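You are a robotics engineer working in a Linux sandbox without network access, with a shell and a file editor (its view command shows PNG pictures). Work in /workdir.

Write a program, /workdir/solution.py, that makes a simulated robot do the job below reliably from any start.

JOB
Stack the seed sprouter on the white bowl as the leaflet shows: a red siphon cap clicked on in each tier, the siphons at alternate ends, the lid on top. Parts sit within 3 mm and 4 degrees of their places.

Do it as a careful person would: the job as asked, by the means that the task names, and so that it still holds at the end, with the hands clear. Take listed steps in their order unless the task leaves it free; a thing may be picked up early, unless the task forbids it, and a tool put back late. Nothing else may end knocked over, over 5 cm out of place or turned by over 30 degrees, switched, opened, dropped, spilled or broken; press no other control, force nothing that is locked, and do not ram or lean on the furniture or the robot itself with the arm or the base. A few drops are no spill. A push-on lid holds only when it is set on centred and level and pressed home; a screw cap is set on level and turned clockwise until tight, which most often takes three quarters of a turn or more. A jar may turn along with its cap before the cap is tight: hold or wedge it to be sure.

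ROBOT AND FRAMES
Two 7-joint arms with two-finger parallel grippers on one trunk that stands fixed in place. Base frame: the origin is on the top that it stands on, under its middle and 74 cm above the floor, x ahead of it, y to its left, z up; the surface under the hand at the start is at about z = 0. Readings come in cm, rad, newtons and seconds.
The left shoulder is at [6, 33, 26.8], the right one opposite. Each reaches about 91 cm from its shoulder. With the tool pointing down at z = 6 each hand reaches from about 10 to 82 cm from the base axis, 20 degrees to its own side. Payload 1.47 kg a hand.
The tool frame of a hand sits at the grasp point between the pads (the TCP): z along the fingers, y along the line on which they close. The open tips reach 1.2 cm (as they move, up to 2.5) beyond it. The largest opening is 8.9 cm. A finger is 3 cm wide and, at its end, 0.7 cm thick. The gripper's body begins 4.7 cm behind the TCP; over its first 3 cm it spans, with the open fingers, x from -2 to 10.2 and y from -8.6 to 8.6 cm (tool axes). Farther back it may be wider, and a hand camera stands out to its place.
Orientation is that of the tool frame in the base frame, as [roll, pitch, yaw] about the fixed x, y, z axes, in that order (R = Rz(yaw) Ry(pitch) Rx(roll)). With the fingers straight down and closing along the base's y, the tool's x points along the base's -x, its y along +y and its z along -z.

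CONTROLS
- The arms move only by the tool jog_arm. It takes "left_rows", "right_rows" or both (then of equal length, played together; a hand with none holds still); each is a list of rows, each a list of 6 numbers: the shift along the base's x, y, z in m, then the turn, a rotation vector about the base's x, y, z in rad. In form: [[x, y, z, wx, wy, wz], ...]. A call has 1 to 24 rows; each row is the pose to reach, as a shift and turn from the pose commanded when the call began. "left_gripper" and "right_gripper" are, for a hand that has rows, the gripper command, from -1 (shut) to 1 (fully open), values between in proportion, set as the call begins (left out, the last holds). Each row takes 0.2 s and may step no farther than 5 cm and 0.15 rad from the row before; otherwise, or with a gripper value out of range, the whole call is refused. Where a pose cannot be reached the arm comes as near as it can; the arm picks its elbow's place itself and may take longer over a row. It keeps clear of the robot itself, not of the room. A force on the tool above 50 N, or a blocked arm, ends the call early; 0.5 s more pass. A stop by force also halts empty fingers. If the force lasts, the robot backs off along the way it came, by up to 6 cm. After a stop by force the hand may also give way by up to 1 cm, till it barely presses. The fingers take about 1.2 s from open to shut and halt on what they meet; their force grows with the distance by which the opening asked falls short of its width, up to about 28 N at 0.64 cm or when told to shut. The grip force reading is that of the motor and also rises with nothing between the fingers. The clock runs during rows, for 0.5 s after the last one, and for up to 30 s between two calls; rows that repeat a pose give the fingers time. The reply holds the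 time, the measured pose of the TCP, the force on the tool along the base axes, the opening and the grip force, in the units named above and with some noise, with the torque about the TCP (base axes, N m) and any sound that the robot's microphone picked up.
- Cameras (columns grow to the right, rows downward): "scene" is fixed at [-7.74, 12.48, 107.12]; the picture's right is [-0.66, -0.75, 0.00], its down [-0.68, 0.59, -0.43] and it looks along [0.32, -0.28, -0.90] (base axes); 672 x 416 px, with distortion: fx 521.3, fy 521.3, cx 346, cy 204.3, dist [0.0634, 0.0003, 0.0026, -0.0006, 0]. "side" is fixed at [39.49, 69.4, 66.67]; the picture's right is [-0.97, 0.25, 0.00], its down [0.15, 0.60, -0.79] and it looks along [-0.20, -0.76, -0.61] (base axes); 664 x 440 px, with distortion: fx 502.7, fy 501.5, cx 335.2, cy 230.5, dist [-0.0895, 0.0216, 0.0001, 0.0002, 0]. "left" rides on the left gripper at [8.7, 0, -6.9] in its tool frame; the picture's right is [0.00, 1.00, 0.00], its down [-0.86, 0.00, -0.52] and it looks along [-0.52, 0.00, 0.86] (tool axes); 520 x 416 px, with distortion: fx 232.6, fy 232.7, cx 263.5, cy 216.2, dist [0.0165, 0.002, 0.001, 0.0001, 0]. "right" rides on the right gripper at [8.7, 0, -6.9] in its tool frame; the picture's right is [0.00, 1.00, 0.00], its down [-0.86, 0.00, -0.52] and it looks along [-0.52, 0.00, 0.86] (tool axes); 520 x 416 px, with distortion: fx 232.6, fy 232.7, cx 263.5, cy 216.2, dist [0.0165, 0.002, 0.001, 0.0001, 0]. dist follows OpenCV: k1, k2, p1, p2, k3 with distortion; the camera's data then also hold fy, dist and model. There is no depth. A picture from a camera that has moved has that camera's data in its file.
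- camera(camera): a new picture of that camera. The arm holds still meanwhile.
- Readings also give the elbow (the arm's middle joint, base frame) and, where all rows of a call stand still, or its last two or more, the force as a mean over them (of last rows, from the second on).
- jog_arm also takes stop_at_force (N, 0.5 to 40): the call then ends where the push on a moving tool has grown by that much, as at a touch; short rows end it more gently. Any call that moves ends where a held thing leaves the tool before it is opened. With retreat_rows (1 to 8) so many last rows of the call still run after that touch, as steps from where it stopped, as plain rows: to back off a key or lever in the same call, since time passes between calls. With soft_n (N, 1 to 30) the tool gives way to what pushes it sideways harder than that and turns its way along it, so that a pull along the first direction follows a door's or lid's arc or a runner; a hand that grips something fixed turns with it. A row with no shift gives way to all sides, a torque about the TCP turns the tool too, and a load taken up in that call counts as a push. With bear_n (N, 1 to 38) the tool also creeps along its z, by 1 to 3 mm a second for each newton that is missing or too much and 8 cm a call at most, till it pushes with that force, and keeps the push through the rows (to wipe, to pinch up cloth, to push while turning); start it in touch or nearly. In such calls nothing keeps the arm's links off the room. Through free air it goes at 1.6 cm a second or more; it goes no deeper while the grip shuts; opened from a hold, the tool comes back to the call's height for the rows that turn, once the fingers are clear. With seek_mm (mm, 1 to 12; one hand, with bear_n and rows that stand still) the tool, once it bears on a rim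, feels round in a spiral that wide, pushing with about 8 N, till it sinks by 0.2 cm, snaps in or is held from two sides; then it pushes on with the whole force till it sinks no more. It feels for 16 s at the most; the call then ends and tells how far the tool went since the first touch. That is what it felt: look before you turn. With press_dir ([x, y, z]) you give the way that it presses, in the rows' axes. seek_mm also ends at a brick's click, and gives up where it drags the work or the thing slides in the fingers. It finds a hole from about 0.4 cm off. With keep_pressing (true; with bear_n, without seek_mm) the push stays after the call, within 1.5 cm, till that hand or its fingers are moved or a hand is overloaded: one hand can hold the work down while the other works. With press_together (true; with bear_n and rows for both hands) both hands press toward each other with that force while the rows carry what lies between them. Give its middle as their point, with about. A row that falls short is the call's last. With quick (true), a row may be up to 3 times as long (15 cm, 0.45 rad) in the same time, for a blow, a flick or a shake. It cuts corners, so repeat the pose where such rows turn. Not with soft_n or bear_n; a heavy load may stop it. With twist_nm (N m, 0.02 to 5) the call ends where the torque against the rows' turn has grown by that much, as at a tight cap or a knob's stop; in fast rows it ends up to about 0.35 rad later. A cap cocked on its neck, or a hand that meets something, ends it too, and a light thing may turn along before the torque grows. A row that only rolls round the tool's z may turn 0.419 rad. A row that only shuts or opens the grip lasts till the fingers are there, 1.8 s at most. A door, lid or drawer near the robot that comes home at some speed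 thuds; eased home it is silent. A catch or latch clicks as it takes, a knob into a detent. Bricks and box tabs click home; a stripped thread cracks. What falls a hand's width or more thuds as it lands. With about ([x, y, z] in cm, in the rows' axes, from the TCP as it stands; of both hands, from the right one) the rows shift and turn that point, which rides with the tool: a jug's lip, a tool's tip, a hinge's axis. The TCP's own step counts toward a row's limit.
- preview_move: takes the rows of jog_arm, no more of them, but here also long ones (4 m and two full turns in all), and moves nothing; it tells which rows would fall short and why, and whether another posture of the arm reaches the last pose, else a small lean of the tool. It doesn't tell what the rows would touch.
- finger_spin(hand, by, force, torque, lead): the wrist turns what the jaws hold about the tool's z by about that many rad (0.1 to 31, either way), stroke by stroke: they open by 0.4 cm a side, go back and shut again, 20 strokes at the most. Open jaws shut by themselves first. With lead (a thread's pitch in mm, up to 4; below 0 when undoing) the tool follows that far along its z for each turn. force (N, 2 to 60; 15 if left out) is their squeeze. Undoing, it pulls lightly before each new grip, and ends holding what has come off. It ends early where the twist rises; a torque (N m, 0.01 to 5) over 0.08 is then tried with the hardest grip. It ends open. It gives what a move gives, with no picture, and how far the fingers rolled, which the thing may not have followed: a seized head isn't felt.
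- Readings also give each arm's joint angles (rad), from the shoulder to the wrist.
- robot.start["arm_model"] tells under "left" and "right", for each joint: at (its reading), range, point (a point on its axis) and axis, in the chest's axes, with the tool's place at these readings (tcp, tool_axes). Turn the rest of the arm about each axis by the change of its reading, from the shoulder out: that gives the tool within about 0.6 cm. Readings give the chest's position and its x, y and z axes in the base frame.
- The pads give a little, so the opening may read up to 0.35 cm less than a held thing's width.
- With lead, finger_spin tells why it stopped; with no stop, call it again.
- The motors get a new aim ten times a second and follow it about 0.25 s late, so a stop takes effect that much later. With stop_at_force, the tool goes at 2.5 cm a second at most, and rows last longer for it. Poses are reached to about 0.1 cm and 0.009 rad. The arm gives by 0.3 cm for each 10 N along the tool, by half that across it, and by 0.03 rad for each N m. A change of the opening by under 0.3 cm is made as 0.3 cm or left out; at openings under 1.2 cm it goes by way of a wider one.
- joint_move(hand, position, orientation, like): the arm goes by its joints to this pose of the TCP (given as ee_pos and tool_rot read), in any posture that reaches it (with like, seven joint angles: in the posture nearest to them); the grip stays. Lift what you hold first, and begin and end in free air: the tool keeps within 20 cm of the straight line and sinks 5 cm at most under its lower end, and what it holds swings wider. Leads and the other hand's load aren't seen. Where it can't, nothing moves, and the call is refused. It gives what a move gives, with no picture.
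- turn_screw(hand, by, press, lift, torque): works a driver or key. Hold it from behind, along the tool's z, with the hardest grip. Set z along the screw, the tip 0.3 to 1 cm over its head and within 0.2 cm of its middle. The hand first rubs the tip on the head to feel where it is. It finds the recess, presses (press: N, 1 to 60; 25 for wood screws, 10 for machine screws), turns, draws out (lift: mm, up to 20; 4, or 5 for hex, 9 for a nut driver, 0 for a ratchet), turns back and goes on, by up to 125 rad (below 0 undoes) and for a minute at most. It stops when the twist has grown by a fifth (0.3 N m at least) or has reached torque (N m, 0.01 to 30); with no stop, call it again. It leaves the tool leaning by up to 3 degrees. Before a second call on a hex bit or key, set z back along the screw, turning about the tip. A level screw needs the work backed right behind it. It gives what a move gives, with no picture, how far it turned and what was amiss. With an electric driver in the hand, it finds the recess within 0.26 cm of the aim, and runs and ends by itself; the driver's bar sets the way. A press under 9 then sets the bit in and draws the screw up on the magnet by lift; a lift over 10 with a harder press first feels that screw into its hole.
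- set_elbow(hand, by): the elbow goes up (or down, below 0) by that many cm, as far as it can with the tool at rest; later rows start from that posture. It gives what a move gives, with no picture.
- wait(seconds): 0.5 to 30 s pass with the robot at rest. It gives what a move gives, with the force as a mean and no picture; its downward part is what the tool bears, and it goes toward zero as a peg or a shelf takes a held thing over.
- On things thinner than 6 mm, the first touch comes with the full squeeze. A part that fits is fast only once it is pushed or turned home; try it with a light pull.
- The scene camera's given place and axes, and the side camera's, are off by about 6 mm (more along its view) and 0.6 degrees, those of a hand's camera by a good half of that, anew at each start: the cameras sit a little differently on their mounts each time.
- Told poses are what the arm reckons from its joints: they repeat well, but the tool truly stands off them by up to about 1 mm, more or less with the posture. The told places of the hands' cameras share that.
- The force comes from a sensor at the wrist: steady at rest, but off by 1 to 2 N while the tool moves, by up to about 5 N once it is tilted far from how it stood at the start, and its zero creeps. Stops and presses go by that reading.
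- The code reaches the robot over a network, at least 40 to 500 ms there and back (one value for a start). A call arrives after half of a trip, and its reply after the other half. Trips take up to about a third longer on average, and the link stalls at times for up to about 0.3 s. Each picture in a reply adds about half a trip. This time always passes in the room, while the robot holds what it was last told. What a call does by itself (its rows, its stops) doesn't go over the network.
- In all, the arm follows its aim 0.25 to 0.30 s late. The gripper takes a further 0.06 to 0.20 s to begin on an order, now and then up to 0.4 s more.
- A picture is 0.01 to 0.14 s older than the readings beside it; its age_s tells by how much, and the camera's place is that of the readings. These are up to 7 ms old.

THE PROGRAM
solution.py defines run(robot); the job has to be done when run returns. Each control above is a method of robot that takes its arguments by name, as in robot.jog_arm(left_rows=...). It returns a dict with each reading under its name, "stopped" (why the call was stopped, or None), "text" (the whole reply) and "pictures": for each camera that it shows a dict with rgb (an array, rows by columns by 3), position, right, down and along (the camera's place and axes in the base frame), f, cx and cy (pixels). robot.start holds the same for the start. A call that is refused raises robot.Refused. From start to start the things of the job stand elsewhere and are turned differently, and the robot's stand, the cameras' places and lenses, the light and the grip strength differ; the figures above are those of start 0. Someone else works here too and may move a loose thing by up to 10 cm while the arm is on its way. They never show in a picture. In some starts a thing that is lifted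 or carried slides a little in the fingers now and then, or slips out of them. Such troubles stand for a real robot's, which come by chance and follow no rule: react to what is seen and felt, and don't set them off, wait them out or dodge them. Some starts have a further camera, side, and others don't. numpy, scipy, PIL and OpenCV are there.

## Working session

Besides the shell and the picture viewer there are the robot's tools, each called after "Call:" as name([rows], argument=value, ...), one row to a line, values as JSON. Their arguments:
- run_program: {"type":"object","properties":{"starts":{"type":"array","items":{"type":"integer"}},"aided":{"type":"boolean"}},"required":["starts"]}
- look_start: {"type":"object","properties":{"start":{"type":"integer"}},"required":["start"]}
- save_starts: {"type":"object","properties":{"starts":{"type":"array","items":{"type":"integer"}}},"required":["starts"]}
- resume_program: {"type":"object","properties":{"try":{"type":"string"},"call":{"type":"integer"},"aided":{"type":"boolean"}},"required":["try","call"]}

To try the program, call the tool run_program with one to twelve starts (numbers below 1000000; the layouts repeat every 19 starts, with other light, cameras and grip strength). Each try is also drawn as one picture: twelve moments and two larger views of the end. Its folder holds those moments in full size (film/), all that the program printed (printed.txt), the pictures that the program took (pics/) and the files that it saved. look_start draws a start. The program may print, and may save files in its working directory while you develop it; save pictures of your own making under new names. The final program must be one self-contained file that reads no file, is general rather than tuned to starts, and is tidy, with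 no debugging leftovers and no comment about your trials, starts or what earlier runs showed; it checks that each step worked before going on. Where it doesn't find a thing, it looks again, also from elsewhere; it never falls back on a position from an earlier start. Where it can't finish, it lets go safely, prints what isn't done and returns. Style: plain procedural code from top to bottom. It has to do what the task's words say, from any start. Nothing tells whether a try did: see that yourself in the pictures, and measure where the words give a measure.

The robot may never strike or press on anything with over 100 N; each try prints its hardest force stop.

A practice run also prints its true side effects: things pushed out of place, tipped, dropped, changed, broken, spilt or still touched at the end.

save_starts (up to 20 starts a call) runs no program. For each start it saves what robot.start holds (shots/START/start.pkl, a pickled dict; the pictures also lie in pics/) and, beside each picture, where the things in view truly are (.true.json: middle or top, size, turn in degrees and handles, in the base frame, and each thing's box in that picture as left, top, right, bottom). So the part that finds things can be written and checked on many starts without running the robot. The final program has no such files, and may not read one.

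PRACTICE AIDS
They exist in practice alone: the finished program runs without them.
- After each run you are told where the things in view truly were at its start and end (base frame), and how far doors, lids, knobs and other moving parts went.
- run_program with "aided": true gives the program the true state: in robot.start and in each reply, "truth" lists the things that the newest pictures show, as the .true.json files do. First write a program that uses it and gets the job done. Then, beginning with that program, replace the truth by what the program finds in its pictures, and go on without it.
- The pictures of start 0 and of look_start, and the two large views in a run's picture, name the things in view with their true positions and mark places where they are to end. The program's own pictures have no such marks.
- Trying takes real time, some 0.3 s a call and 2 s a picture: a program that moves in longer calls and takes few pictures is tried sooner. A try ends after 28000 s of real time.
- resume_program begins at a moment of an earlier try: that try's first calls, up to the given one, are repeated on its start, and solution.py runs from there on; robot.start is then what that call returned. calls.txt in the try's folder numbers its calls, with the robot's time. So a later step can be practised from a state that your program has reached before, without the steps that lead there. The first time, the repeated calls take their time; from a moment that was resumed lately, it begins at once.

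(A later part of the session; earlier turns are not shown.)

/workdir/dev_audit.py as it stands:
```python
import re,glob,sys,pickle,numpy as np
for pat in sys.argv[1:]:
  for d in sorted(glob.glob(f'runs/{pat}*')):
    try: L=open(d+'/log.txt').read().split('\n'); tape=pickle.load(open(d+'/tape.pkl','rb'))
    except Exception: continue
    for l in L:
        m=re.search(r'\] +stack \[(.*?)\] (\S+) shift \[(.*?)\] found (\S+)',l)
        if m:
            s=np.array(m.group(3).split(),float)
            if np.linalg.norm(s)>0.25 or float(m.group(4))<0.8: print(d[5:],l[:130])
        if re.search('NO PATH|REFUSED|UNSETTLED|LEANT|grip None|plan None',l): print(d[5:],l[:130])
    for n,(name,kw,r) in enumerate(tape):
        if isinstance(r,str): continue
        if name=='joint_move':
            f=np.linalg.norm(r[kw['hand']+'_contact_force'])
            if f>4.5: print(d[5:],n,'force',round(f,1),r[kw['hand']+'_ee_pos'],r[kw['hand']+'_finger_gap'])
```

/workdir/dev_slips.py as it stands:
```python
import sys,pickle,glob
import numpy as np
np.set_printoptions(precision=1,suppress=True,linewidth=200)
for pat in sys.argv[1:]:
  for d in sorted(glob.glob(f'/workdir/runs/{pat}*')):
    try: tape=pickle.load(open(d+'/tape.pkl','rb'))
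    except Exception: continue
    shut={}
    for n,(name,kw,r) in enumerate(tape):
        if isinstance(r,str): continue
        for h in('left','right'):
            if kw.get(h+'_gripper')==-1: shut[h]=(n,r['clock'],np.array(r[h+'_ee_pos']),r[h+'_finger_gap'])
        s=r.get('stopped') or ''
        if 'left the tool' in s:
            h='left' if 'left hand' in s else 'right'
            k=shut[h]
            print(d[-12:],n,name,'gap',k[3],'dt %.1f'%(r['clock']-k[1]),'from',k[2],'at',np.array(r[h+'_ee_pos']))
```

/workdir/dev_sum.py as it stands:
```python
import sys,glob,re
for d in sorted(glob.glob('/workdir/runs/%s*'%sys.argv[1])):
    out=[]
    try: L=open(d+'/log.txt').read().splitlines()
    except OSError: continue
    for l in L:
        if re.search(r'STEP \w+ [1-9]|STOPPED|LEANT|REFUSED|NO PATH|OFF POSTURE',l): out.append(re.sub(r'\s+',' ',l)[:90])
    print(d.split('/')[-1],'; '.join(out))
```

Call:
run_program(starts=[5072,5073,5074,5075,5076,5077,5078,5079,5080,5081,5082,5083])

```text
start 5072: the program ran to its end; ended at 865 s after 630 calls; force stops 0; side effects: none; picture: runs/058_start5072/film.png
truly, at the start (base frame, cm): drip bowl middle [24.8, 7.6, 2.4], turned 94.0 degrees; sprouting tier middle [27.0, 24.6, 2.9], turned -11.0 degrees; sprouting tier middle [29.5, 37.5, 2.9], turned -11.0 degrees; sprouting tier middle [29.9, -12.8, 2.9], turned 0.0 degrees; sprouter lid middle [29.9, -26.0, 2.4], turned 0.0 degrees; siphon cap middle [17.9, -10.3, 1.8], turned -173.0 degrees; siphon cap middle [17.7, -19.4, 2.0], turned -90.0 degrees; siphon cap middle [11.4, -21.1, 0.9], turned -89.0 degrees; siphon board middle [26.9, -19.4, 0.5], turned -90.0 degrees; sprouter leaflet middle [52.6, 9.9, 13.3], turned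 -90.0 degrees; tray board middle [28.3, 31.0, 0.5], turned -101.0 degrees
truly, at the end (base frame, cm): drip bowl middle [24.8, 7.6, 2.4], turned 94.0 degrees; sprouting tier middle [24.8, 7.6, 9.6], turned -87.0 degrees; sprouting tier middle [24.8, 7.6, 13.0], turned 93.0 degrees; sprouting tier middle [24.8, 7.5, 6.2], turned 94.0 degrees; sprouter lid middle [24.8, 7.5, 15.9], turned 93.0 degrees; siphon cap middle [24.5, 12.3, 6.1], turned 121.0 degrees; siphon cap middle [25.1, 2.8, 9.5], turned -112.0 degrees; siphon cap middle [24.5, 12.4, 12.9], turned 48.0 degrees; tray board middle [28.3, 31.0, 0.5], turned -101.0 degrees; siphon board middle [26.9, -19.4, 0.5], turned -90.0 degrees; sprouter leaflet middle [52.6, 9.9, 13.3], turned -90.0 degrees
The sprouter is stacked.
cpu 25.0

start 5073: the program ran to its end; ended at 1144 s after 821 calls; force stops 0; side effects: none; picture: runs/058_start5073/film.png
truly, at the start (base frame, cm): drip bowl middle [23.4, -9.1, 2.4], turned -172.0 degrees; sprouting tier middle [25.7, 9.5, 2.9], turned -138.0 degrees; sprouting tier middle [34.6, 24.0, 2.9], turned -13.0 degrees; sprouting tier middle [29.9, -27.8, 2.9], turned 0.0 degrees; sprouter lid middle [36.8, -45.2, 2.4], turned -164.0 degrees; siphon cap middle [17.7, -28.4, 2.0], turned -90.0 degrees; siphon cap middle [19.0, -32.3, 1.8], turned 22.0 degrees; siphon cap middle [16.7, -36.2, 1.8], turned 101.0 degrees; sprouter leaflet middle [51.9, -10.1, 13.3], turned -93.0 degrees; tray board middle [27.7, 14.5, 0.5], turned -102.0 degrees; siphon board middle [26.9, -34.4, 0.5], turned -90.0 degrees
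truly, at the end (base frame, cm): drip bowl middle [32.8, -8.5, 2.4], turned -172.0 degrees; sprouting tier middle [32.9, -8.6, 9.6], turned 8.0 degrees; sprouting tier middle [32.9, -8.6, 13.0], turned -172.0 degrees; sprouting tier middle [32.9, -8.5, 6.2], turned -172.0 degrees; sprouter lid middle [32.8, -8.6, 15.9], turned -173.0 degrees; siphon cap middle [28.1, -9.2, 6.1], turned 47.0 degrees; siphon cap middle [37.6, -7.9, 9.5], turned -67.0 degrees; siphon cap middle [28.1, -9.3, 12.9], turned -117.0 degrees; siphon board middle [26.9, -34.4, 0.5], turned -90.0 degrees; sprouter leaflet middle [51.9, -10.1, 13.3], turned -93.0 degrees; tray board middle [27.7, 14.5, 0.5], turned -102.0 degrees
The sprouter is stacked.
cpu 37.7

start 5074: the program ran to its end; ended at 793 s after 574 calls; force stops 0; side effects: none; picture: runs/058_start5074/film.png
truly, at the start (base frame, cm): drip bowl middle [32.2, 5.1, 2.4], turned -122.0 degrees; sprouting tier middle [34.6, 23.4, 2.9], turned -3.0 degrees; sprouting tier middle [35.3, 36.6, 2.9], turned -3.0 degrees; sprouting tier middle [34.9, -12.8, 2.9], turned 0.0 degrees; sprouter lid middle [40.2, -32.7, 2.3], turned 108.0 degrees; siphon cap middle [22.9, -10.2, 1.8], turned -130.0 degrees; siphon cap middle [22.7, -19.4, 2.0], turned -90.0 degrees; siphon cap middle [26.9, -23.8, 1.8], turned -1.0 degrees; siphon board middle [31.9, -19.4, 0.5], turned -90.0 degrees; tray board middle [35.0, 30.0, 0.5], turned -93.0 degrees; sprouter leaflet middle [57.8, 2.4, 13.3], turned -88.0 degrees
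truly, at the end (base frame, cm): drip bowl middle [32.3, 5.1, 2.4], turned -122.0 degrees; sprouting tier middle [32.3, 5.2, 9.6], turned 58.0 degrees; sprouting tier middle [32.2, 5.2, 13.0], turned -122.0 degrees; sprouting tier middle [32.2, 5.2, 6.2], turned -123.0 degrees; sprouter lid middle [32.2, 5.2, 15.9], turned -122.0 degrees; siphon cap middle [29.6, 1.1, 6.1], turned -32.0 degrees; siphon cap middle [34.8, 9.2, 9.5], turned 8.0 degrees; siphon cap middle [29.6, 1.1, 12.9], turned -141.0 degrees; tray board middle [35.0, 30.0, 0.5], turned -93.0 degrees; siphon board middle [31.9, -19.4, 0.5], turned -90.0 degrees
The sprouter is stacked.
cpu 22.8

start 5075: the program ran to its end; ended at 1017 s after 662 calls; force stops 0; side effects: none; picture: runs/058_start5075/film.png
truly, at the start (base frame, cm): drip bowl middle [40.4, -4.9, 2.4], turned 72.0 degrees; sprouting tier middle [36.6, 13.7, 2.9], turned 0.0 degrees; sprouting tier middle [32.2, 28.8, 2.9], turned 46.0 degrees; sprouting tier middle [39.9, -22.8, 2.9], turned 0.0 degrees; sprouter lid middle [43.1, -39.7, 2.4], turned 108.0 degrees; siphon cap middle [29.3, -24.1, 1.8], turned 12.0 degrees; siphon cap middle [28.1, -32.3, 1.8], turned -153.0 degrees; siphon cap middle [22.8, -35.8, 1.1], turned -156.0 degrees; siphon board middle [36.9, -29.4, 0.5], turned -90.0 degrees; sprouter leaflet middle [62.0, -8.0, 13.3], turned -88.0 degrees; tray board middle [36.6, 20.3, 0.5], turned -90.0 degrees
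truly, at the end (base frame, cm): drip bowl middle [40.4, -4.9, 2.4], turned 72.0 degrees; sprouting tier middle [40.4, -4.8, 9.6], turned -108.0 degrees; sprouting tier middle [40.4, -4.8, 13.0], turned 72.0 degrees; sprouting tier middle [40.4, -4.9, 6.2], turned 72.0 degrees; sprouter lid middle [40.4, -4.9, 15.9], turned 72.0 degrees; siphon cap middle [41.9, -0.3, 6.1], turned -132.0 degrees; siphon cap middle [39.0, -9.4, 9.5], turned -101.0 degrees; siphon cap middle [41.9, -0.2, 12.9], turned -117.0 degrees; siphon board middle [36.9, -29.4, 0.5], turned -90.0 degrees; tray board middle [36.6, 20.3, 0.5], turned -90.0 degrees
The sprouter is stacked.
cpu 33.8

start 5076: the program ran to its end; ended at 729 s after 478 calls; force stops 0; side effects: none; picture: runs/058_start5076/film.png
truly, at the start (base frame, cm): drip bowl middle [38.8, -7.0, 2.4], turned -170.0 degrees; sprouting tier middle [34.8, 10.2, 2.9], turned -8.0 degrees; sprouting tier middle [36.9, 30.9, 2.9], turned -105.0 degrees; sprouting tier middle [39.9, -22.8, 2.9], turned 0.0 degrees; sprouter lid middle [43.2, -41.3, 2.4], turned -57.0 degrees; siphon cap middle [29.0, -20.4, 1.8], turned 62.0 degrees; siphon cap middle [27.7, -29.4, 2.0], turned -90.0 degrees; siphon cap middle [20.6, -35.3, 0.9], turned 68.0 degrees; sprouter leaflet middle [62.8, -2.1, 13.3], turned -90.0 degrees; siphon board middle [36.9, -29.4, 0.5], turned -90.0 degrees; tray board middle [37.8, 19.9, 0.5], turned -93.0 degrees
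truly, at the end (base frame, cm): drip bowl middle [38.8, -7.0, 2.4], turned -170.0 degrees; sprouting tier middle [38.9, -7.0, 9.6], turned 10.0 degrees; sprouting tier middle [38.9, -7.0, 13.0], turned -170.0 degrees; sprouting tier middle [38.9, -7.0, 6.2], turned -170.0 degrees; sprouter lid middle [38.9, -6.9, 15.9], turned 10.0 degrees; siphon cap middle [34.2, -7.8, 6.1], turned -43.0 degrees; siphon cap middle [43.6, -6.1, 9.5], turned -62.0 degrees; siphon cap middle [34.2, -7.8, 12.9], turned -56.0 degrees; siphon board middle [36.9, -29.4, 0.5], turned -90.0 degrees; tray board middle [37.8, 19.9, 0.5], turned -93.0 degrees
The sprouter is stacked.
cpu 17.4

start 5077: the program ran to its end; ended at 825 s after 553 calls; force stops 0; side effects: none; picture: runs/058_start5077/film.png
truly, at the start (base frame, cm): drip bowl middle [33.4, 5.1, 2.4], turned 113.0 degrees; sprouting tier middle [37.0, 22.6, 2.9], turned -2.0 degrees; sprouting tier middle [41.7, 40.7, 2.9], turned 73.0 degrees; sprouting tier middle [39.9, -12.8, 2.9], turned 0.0 degrees; sprouter lid middle [42.6, -28.3, 2.4], turned -82.0 degrees; siphon cap middle [27.6, -9.3, 1.8], turned -87.0 degrees; siphon cap middle [29.4, -17.9, 1.8], turned -26.0 degrees; siphon cap middle [23.1, -21.6, 1.1], turned -171.0 degrees; tray board middle [37.3, 29.2, 0.5], turned -92.0 degrees; sprouter leaflet middle [62.5, 13.1, 13.3], turned -92.0 degrees; siphon board middle [36.9, -19.4, 0.5], turned -90.0 degrees
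truly, at the end (base frame, cm): drip bowl middle [33.4, 5.1, 2.4], turned 113.0 degrees; sprouting tier middle [33.4, 5.2, 9.6], turned -67.0 degrees; sprouting tier middle [33.4, 5.2, 13.0], turned 112.0 degrees; sprouting tier middle [33.5, 5.2, 6.2], turned 113.0 degrees; sprouter lid middle [33.4, 5.1, 15.9], turned -68.0 degrees; siphon cap middle [31.6, 9.6, 6.1], turned 117.0 degrees; siphon cap middle [35.3, 0.8, 9.5], turned -73.0 degrees; siphon cap middle [31.6, 9.6, 12.9], turned 95.0 degrees; tray board middle [37.3, 29.2, 0.5], turned -92.0 degrees; siphon board middle [36.9, -19.4, 0.5], turned -90.0 degrees; sprouter leaflet middle [62.5, 13.1, 13.3], turned -92.0 degrees
The sprouter is stacked.
cpu 22.6

start 5078: the program ran to its end; ended at 693 s after 492 calls; force stops 0; side effects: none; picture: runs/058_start5078/film.png
truly, at the start (base frame, cm): drip bowl middle [36.8, 4.9, 2.4], turned -73.0 degrees; sprouting tier middle [33.8, 25.0, 2.9], turned 169.0 degrees; sprouting tier middle [44.7, 39.6, 2.9], turned 170.0 degrees; sprouting tier middle [39.9, -12.8, 2.9], turned 0.0 degrees; sprouter lid middle [42.4, -30.6, 2.4], turned 69.0 degrees; siphon cap middle [27.7, -13.4, 2.0], turned -90.0 degrees; siphon cap middle [30.8, -20.3, 1.8], turned 79.0 degrees; siphon cap middle [22.1, -29.7, 0.8], turned 57.0 degrees; siphon board middle [36.9, -19.4, 0.5], turned -90.0 degrees; sprouter leaflet middle [63.2, 1.0, 13.3], turned -91.0 degrees; tray board middle [39.0, 30.6, 0.5], turned -100.0 degrees
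truly, at the end (base frame, cm): drip bowl middle [46.1, 5.7, 2.4], turned -75.0 degrees; sprouting tier middle [46.3, 5.8, 9.6], turned 105.0 degrees; sprouting tier middle [46.2, 5.7, 13.0], turned -75.0 degrees; sprouting tier middle [46.2, 5.8, 6.2], turned -75.0 degrees; sprouter lid middle [46.2, 5.6, 15.9], turned 105.0 degrees; siphon cap middle [47.4, 1.1, 6.1], turned -23.0 degrees; siphon cap middle [45.0, 10.4, 9.5], turned -77.0 degrees; siphon cap middle [47.5, 1.0, 12.9], turned -89.0 degrees; tray board middle [39.0, 30.6, 0.5], turned -100.0 degrees; siphon board middle [36.9, -19.4, 0.5], turned -90.0 degrees
The sprouter is stacked.
cpu 16.7

start 5079: the program ran to its end; ended at 827 s after 480 calls; force stops 0; side effects: none; picture: runs/058_start5079/film.png
truly, at the start (base frame, cm): drip bowl middle [33.3, -3.4, 2.4], turned -72.0 degrees; sprouting tier middle [31.9, 18.6, 2.9], turned 10.0 degrees; sprouting tier middle [33.2, 30.3, 2.9], turned 10.0 degrees; sprouting tier middle [39.0, -22.3, 2.9], turned 6.0 degrees; sprouter lid middle [38.7, -41.9, 2.3], turned -16.0 degrees; siphon cap middle [29.0, -23.3, 1.8], turned 41.0 degrees; siphon cap middle [28.0, -28.9, 1.8], turned 22.0 degrees; siphon cap middle [19.5, -39.4, 0.9], turned -34.0 degrees; sprouter leaflet middle [62.2, -0.7, 13.3], turned -93.0 degrees; siphon board middle [36.6, -29.2, 0.5], turned -84.0 degrees; tray board middle [34.4, 23.8, 0.5], turned -80.0 degrees
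truly, at the end (base frame, cm): drip bowl middle [33.3, -3.4, 2.4], turned -72.0 degrees; sprouting tier middle [33.3, -3.4, 9.6], turned 108.0 degrees; sprouting tier middle [33.2, -3.4, 13.0], turned -73.0 degrees; sprouting tier middle [33.2, -3.3, 6.2], turned -72.0 degrees; sprouter lid middle [33.3, -3.4, 15.9], turned 107.0 degrees; siphon cap middle [34.7, -7.9, 6.1], turned -74.0 degrees; siphon cap middle [31.8, 1.2, 9.5], turned -77.0 degrees; siphon cap middle [34.7, -8.0, 12.9], turned -93.0 degrees; tray board middle [34.4, 23.8, 0.5], turned -80.0 degrees; siphon board middle [36.7, -29.2, 0.5], turned -84.0 degrees
The sprouter is stacked.
cpu 16.8

start 5080: the program ran to its end; ended at 898 s after 505 calls; force stops 0; side effects: none; picture: runs/058_start5080/film.png
truly, at the start (base frame, cm): drip bowl middle [34.5, -4.8, 2.4], turned -89.0 degrees; sprouting tier middle [38.2, 12.5, 2.9], turned 25.0 degrees; sprouting tier middle [32.4, 31.3, 2.9], turned 33.0 degrees; sprouting tier middle [39.9, -22.3, 2.9], turned 2.0 degrees; sprouter lid middle [40.7, -44.1, 2.1], turned -36.0 degrees; siphon cap middle [29.0, -17.4, 1.7], turned 67.0 degrees; siphon cap middle [27.9, -29.3, 2.0], turned -88.0 degrees; siphon cap middle [21.7, -36.1, 0.9], turned 56.0 degrees; sprouter leaflet middle [62.7, 0.7, 13.3], turned -90.0 degrees; tray board middle [34.9, 20.0, 0.5], turned -86.0 degrees; siphon board middle [37.1, -29.0, 0.5], turned -88.0 degrees
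truly, at the end (base frame, cm): drip bowl middle [34.5, -4.8, 2.4], turned -88.0 degrees; sprouting tier middle [34.6, -4.8, 9.6], turned 92.0 degrees; sprouting tier middle [34.5, -4.8, 13.0], turned -88.0 degrees; sprouting tier middle [34.5, -4.8, 6.2], turned -88.0 degrees; sprouter lid middle [34.4, -4.8, 15.9], turned 92.0 degrees; siphon cap middle [34.7, -9.6, 6.1], turned -59.0 degrees; siphon cap middle [34.4, 0.0, 9.5], turned -59.0 degrees; siphon cap middle [34.6, -9.6, 12.9], turned -70.0 degrees; siphon board middle [37.1, -29.0, 0.5], turned -88.0 degrees; tray board middle [34.9, 20.0, 0.5], turned -86.0 degrees
The sprouter is stacked.
cpu 18.3

start 5081: the program ran to its end; ended at 862 s after 674 calls; force stops 0; side effects: none; picture: runs/058_start5081/film.png
truly, at the start (base frame, cm): drip bowl middle [26.4, 11.2, 2.4], turned -37.0 degrees; sprouting tier middle [26.9, 28.0, 2.9], turned 0.0 degrees; sprouting tier middle [30.4, 46.3, 2.9], turned -162.0 degrees; sprouting tier middle [30.0, -7.1, 2.9], turned 0.0 degrees; sprouter lid middle [29.6, -23.4, 2.4], turned -55.0 degrees; siphon cap middle [19.3, -1.8, 1.8], turned 57.0 degrees; siphon cap middle [17.8, -13.7, 2.0], turned -90.0 degrees; siphon cap middle [10.7, -23.7, 0.9], turned 44.0 degrees; sprouter leaflet middle [51.0, 11.7, 13.3], turned -92.0 degrees; siphon board middle [27.0, -13.7, 0.5], turned -90.0 degrees; tray board middle [26.9, 34.6, 0.5], turned -90.0 degrees
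truly, at the end (base frame, cm): drip bowl middle [26.4, 11.2, 2.4], turned -37.0 degrees; sprouting tier middle [26.5, 11.1, 9.6], turned 143.0 degrees; sprouting tier middle [26.5, 11.0, 13.0], turned -37.0 degrees; sprouting tier middle [26.5, 11.2, 6.2], turned -36.0 degrees; sprouter lid middle [26.5, 11.1, 15.9], turned -37.0 degrees; siphon cap middle [30.3, 8.3, 6.1], turned -108.0 degrees; siphon cap middle [22.7, 13.9, 9.5], turned -124.0 degrees; siphon cap middle [30.3, 8.2, 12.9], turned -176.0 degrees; tray board middle [26.9, 34.6, 0.5], turned -90.0 degrees; sprouter leaflet middle [51.0, 11.7, 13.3], turned -92.0 degrees; siphon board middle [27.0, -13.7, 0.5], turned -90.0 degrees
The sprouter is stacked.
cpu 23.2

start 5082: the program ran to its end; ended at 1006 s after 655 calls; force stops 0; side effects: none; picture: runs/058_start5082/film.png
truly, at the start (base frame, cm): drip bowl middle [33.0, -4.8, 2.4], turned -54.0 degrees; sprouting tier middle [36.6, 12.5, 2.9], turned -2.0 degrees; sprouting tier middle [45.4, 27.3, 2.9], turned 72.0 degrees; sprouting tier middle [39.9, -22.8, 2.9], turned 0.0 degrees; sprouter lid middle [37.8, -40.4, 2.4], turned -156.0 degrees; siphon cap middle [29.7, -20.1, 1.8], turned -38.0 degrees; siphon cap middle [30.0, -28.4, 1.8], turned 63.0 degrees; siphon cap middle [19.0, -36.2, 0.9], turned -165.0 degrees; sprouter leaflet middle [61.3, -8.2, 13.3], turned -88.0 degrees; tray board middle [36.8, 19.1, 0.5], turned -92.0 degrees; siphon board middle [36.9, -29.4, 0.5], turned -90.0 degrees
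truly, at the end (base frame, cm): drip bowl middle [33.0, -4.8, 2.4], turned -54.0 degrees; sprouting tier middle [33.1, -5.0, 9.6], turned 126.0 degrees; sprouting tier middle [33.1, -4.9, 13.0], turned -54.0 degrees; sprouting tier middle [33.0, -4.9, 6.2], turned -54.0 degrees; sprouter lid middle [33.1, -4.8, 15.9], turned -54.0 degrees; siphon cap middle [35.8, -8.8, 6.1], turned 45.0 degrees; siphon cap middle [30.2, -1.1, 9.5], turned 90.0 degrees; siphon cap middle [35.9, -8.8, 12.9], turned 64.0 degrees; siphon board middle [36.9, -29.4, 0.5], turned -90.0 degrees; tray board middle [36.8, 19.1, 0.5], turned -92.0 degrees
The sprouter is stacked.
cpu 31.5

start 5083: the program ran to its end; ended at 864 s after 628 calls; force stops 0; side effects: none; picture: runs/058_start5083/film.png
truly, at the start (base frame, cm): drip bowl middle [23.8, 5.0, 2.4], turned 103.0 degrees; sprouting tier middle [28.6, 21.7, 2.9], turned 4.0 degrees; sprouting tier middle [27.6, 34.8, 2.9], turned 4.0 degrees; sprouting tier middle [29.9, -12.6, 2.9], turned -2.0 degrees; sprouter lid middle [32.1, -32.5, 2.3], turned 163.0 degrees; siphon cap middle [17.7, -12.8, 2.0], turned -92.0 degrees; siphon cap middle [18.1, -20.7, 1.8], turned -111.0 degrees; siphon cap middle [10.3, -23.3, 0.9], turned -70.0 degrees; sprouter leaflet middle [51.4, 7.0, 13.3], turned -87.0 degrees; tray board middle [28.1, 28.2, 0.5], turned -86.0 degrees; siphon board middle [26.7, -19.1, 0.5], turned -92.0 degrees
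truly, at the end (base frame, cm): drip bowl middle [23.8, 5.0, 2.4], turned 103.0 degrees; sprouting tier middle [23.7, 5.1, 9.6], turned -77.0 degrees; sprouting tier middle [23.6, 5.1, 13.0], turned 103.0 degrees; sprouting tier middle [23.7, 5.1, 6.2], turned 103.0 degrees; sprouter lid middle [23.6, 5.0, 15.9], turned -77.0 degrees; siphon cap middle [22.7, 9.8, 6.1], turned -172.0 degrees; siphon cap middle [24.7, 0.5, 9.5], turned -134.0 degrees; siphon cap middle [22.6, 9.8, 12.9], turned -131.0 degrees; tray board middle [28.1, 28.2, 0.5], turned -86.0 degrees; siphon board middle [26.7, -19.1, 0.5], turned -92.0 degrees; sprouter leaflet middle [51.4, 7.0, 13.3], turned -87.0 degrees
The sprouter is stacked.
cpu 20.4
```

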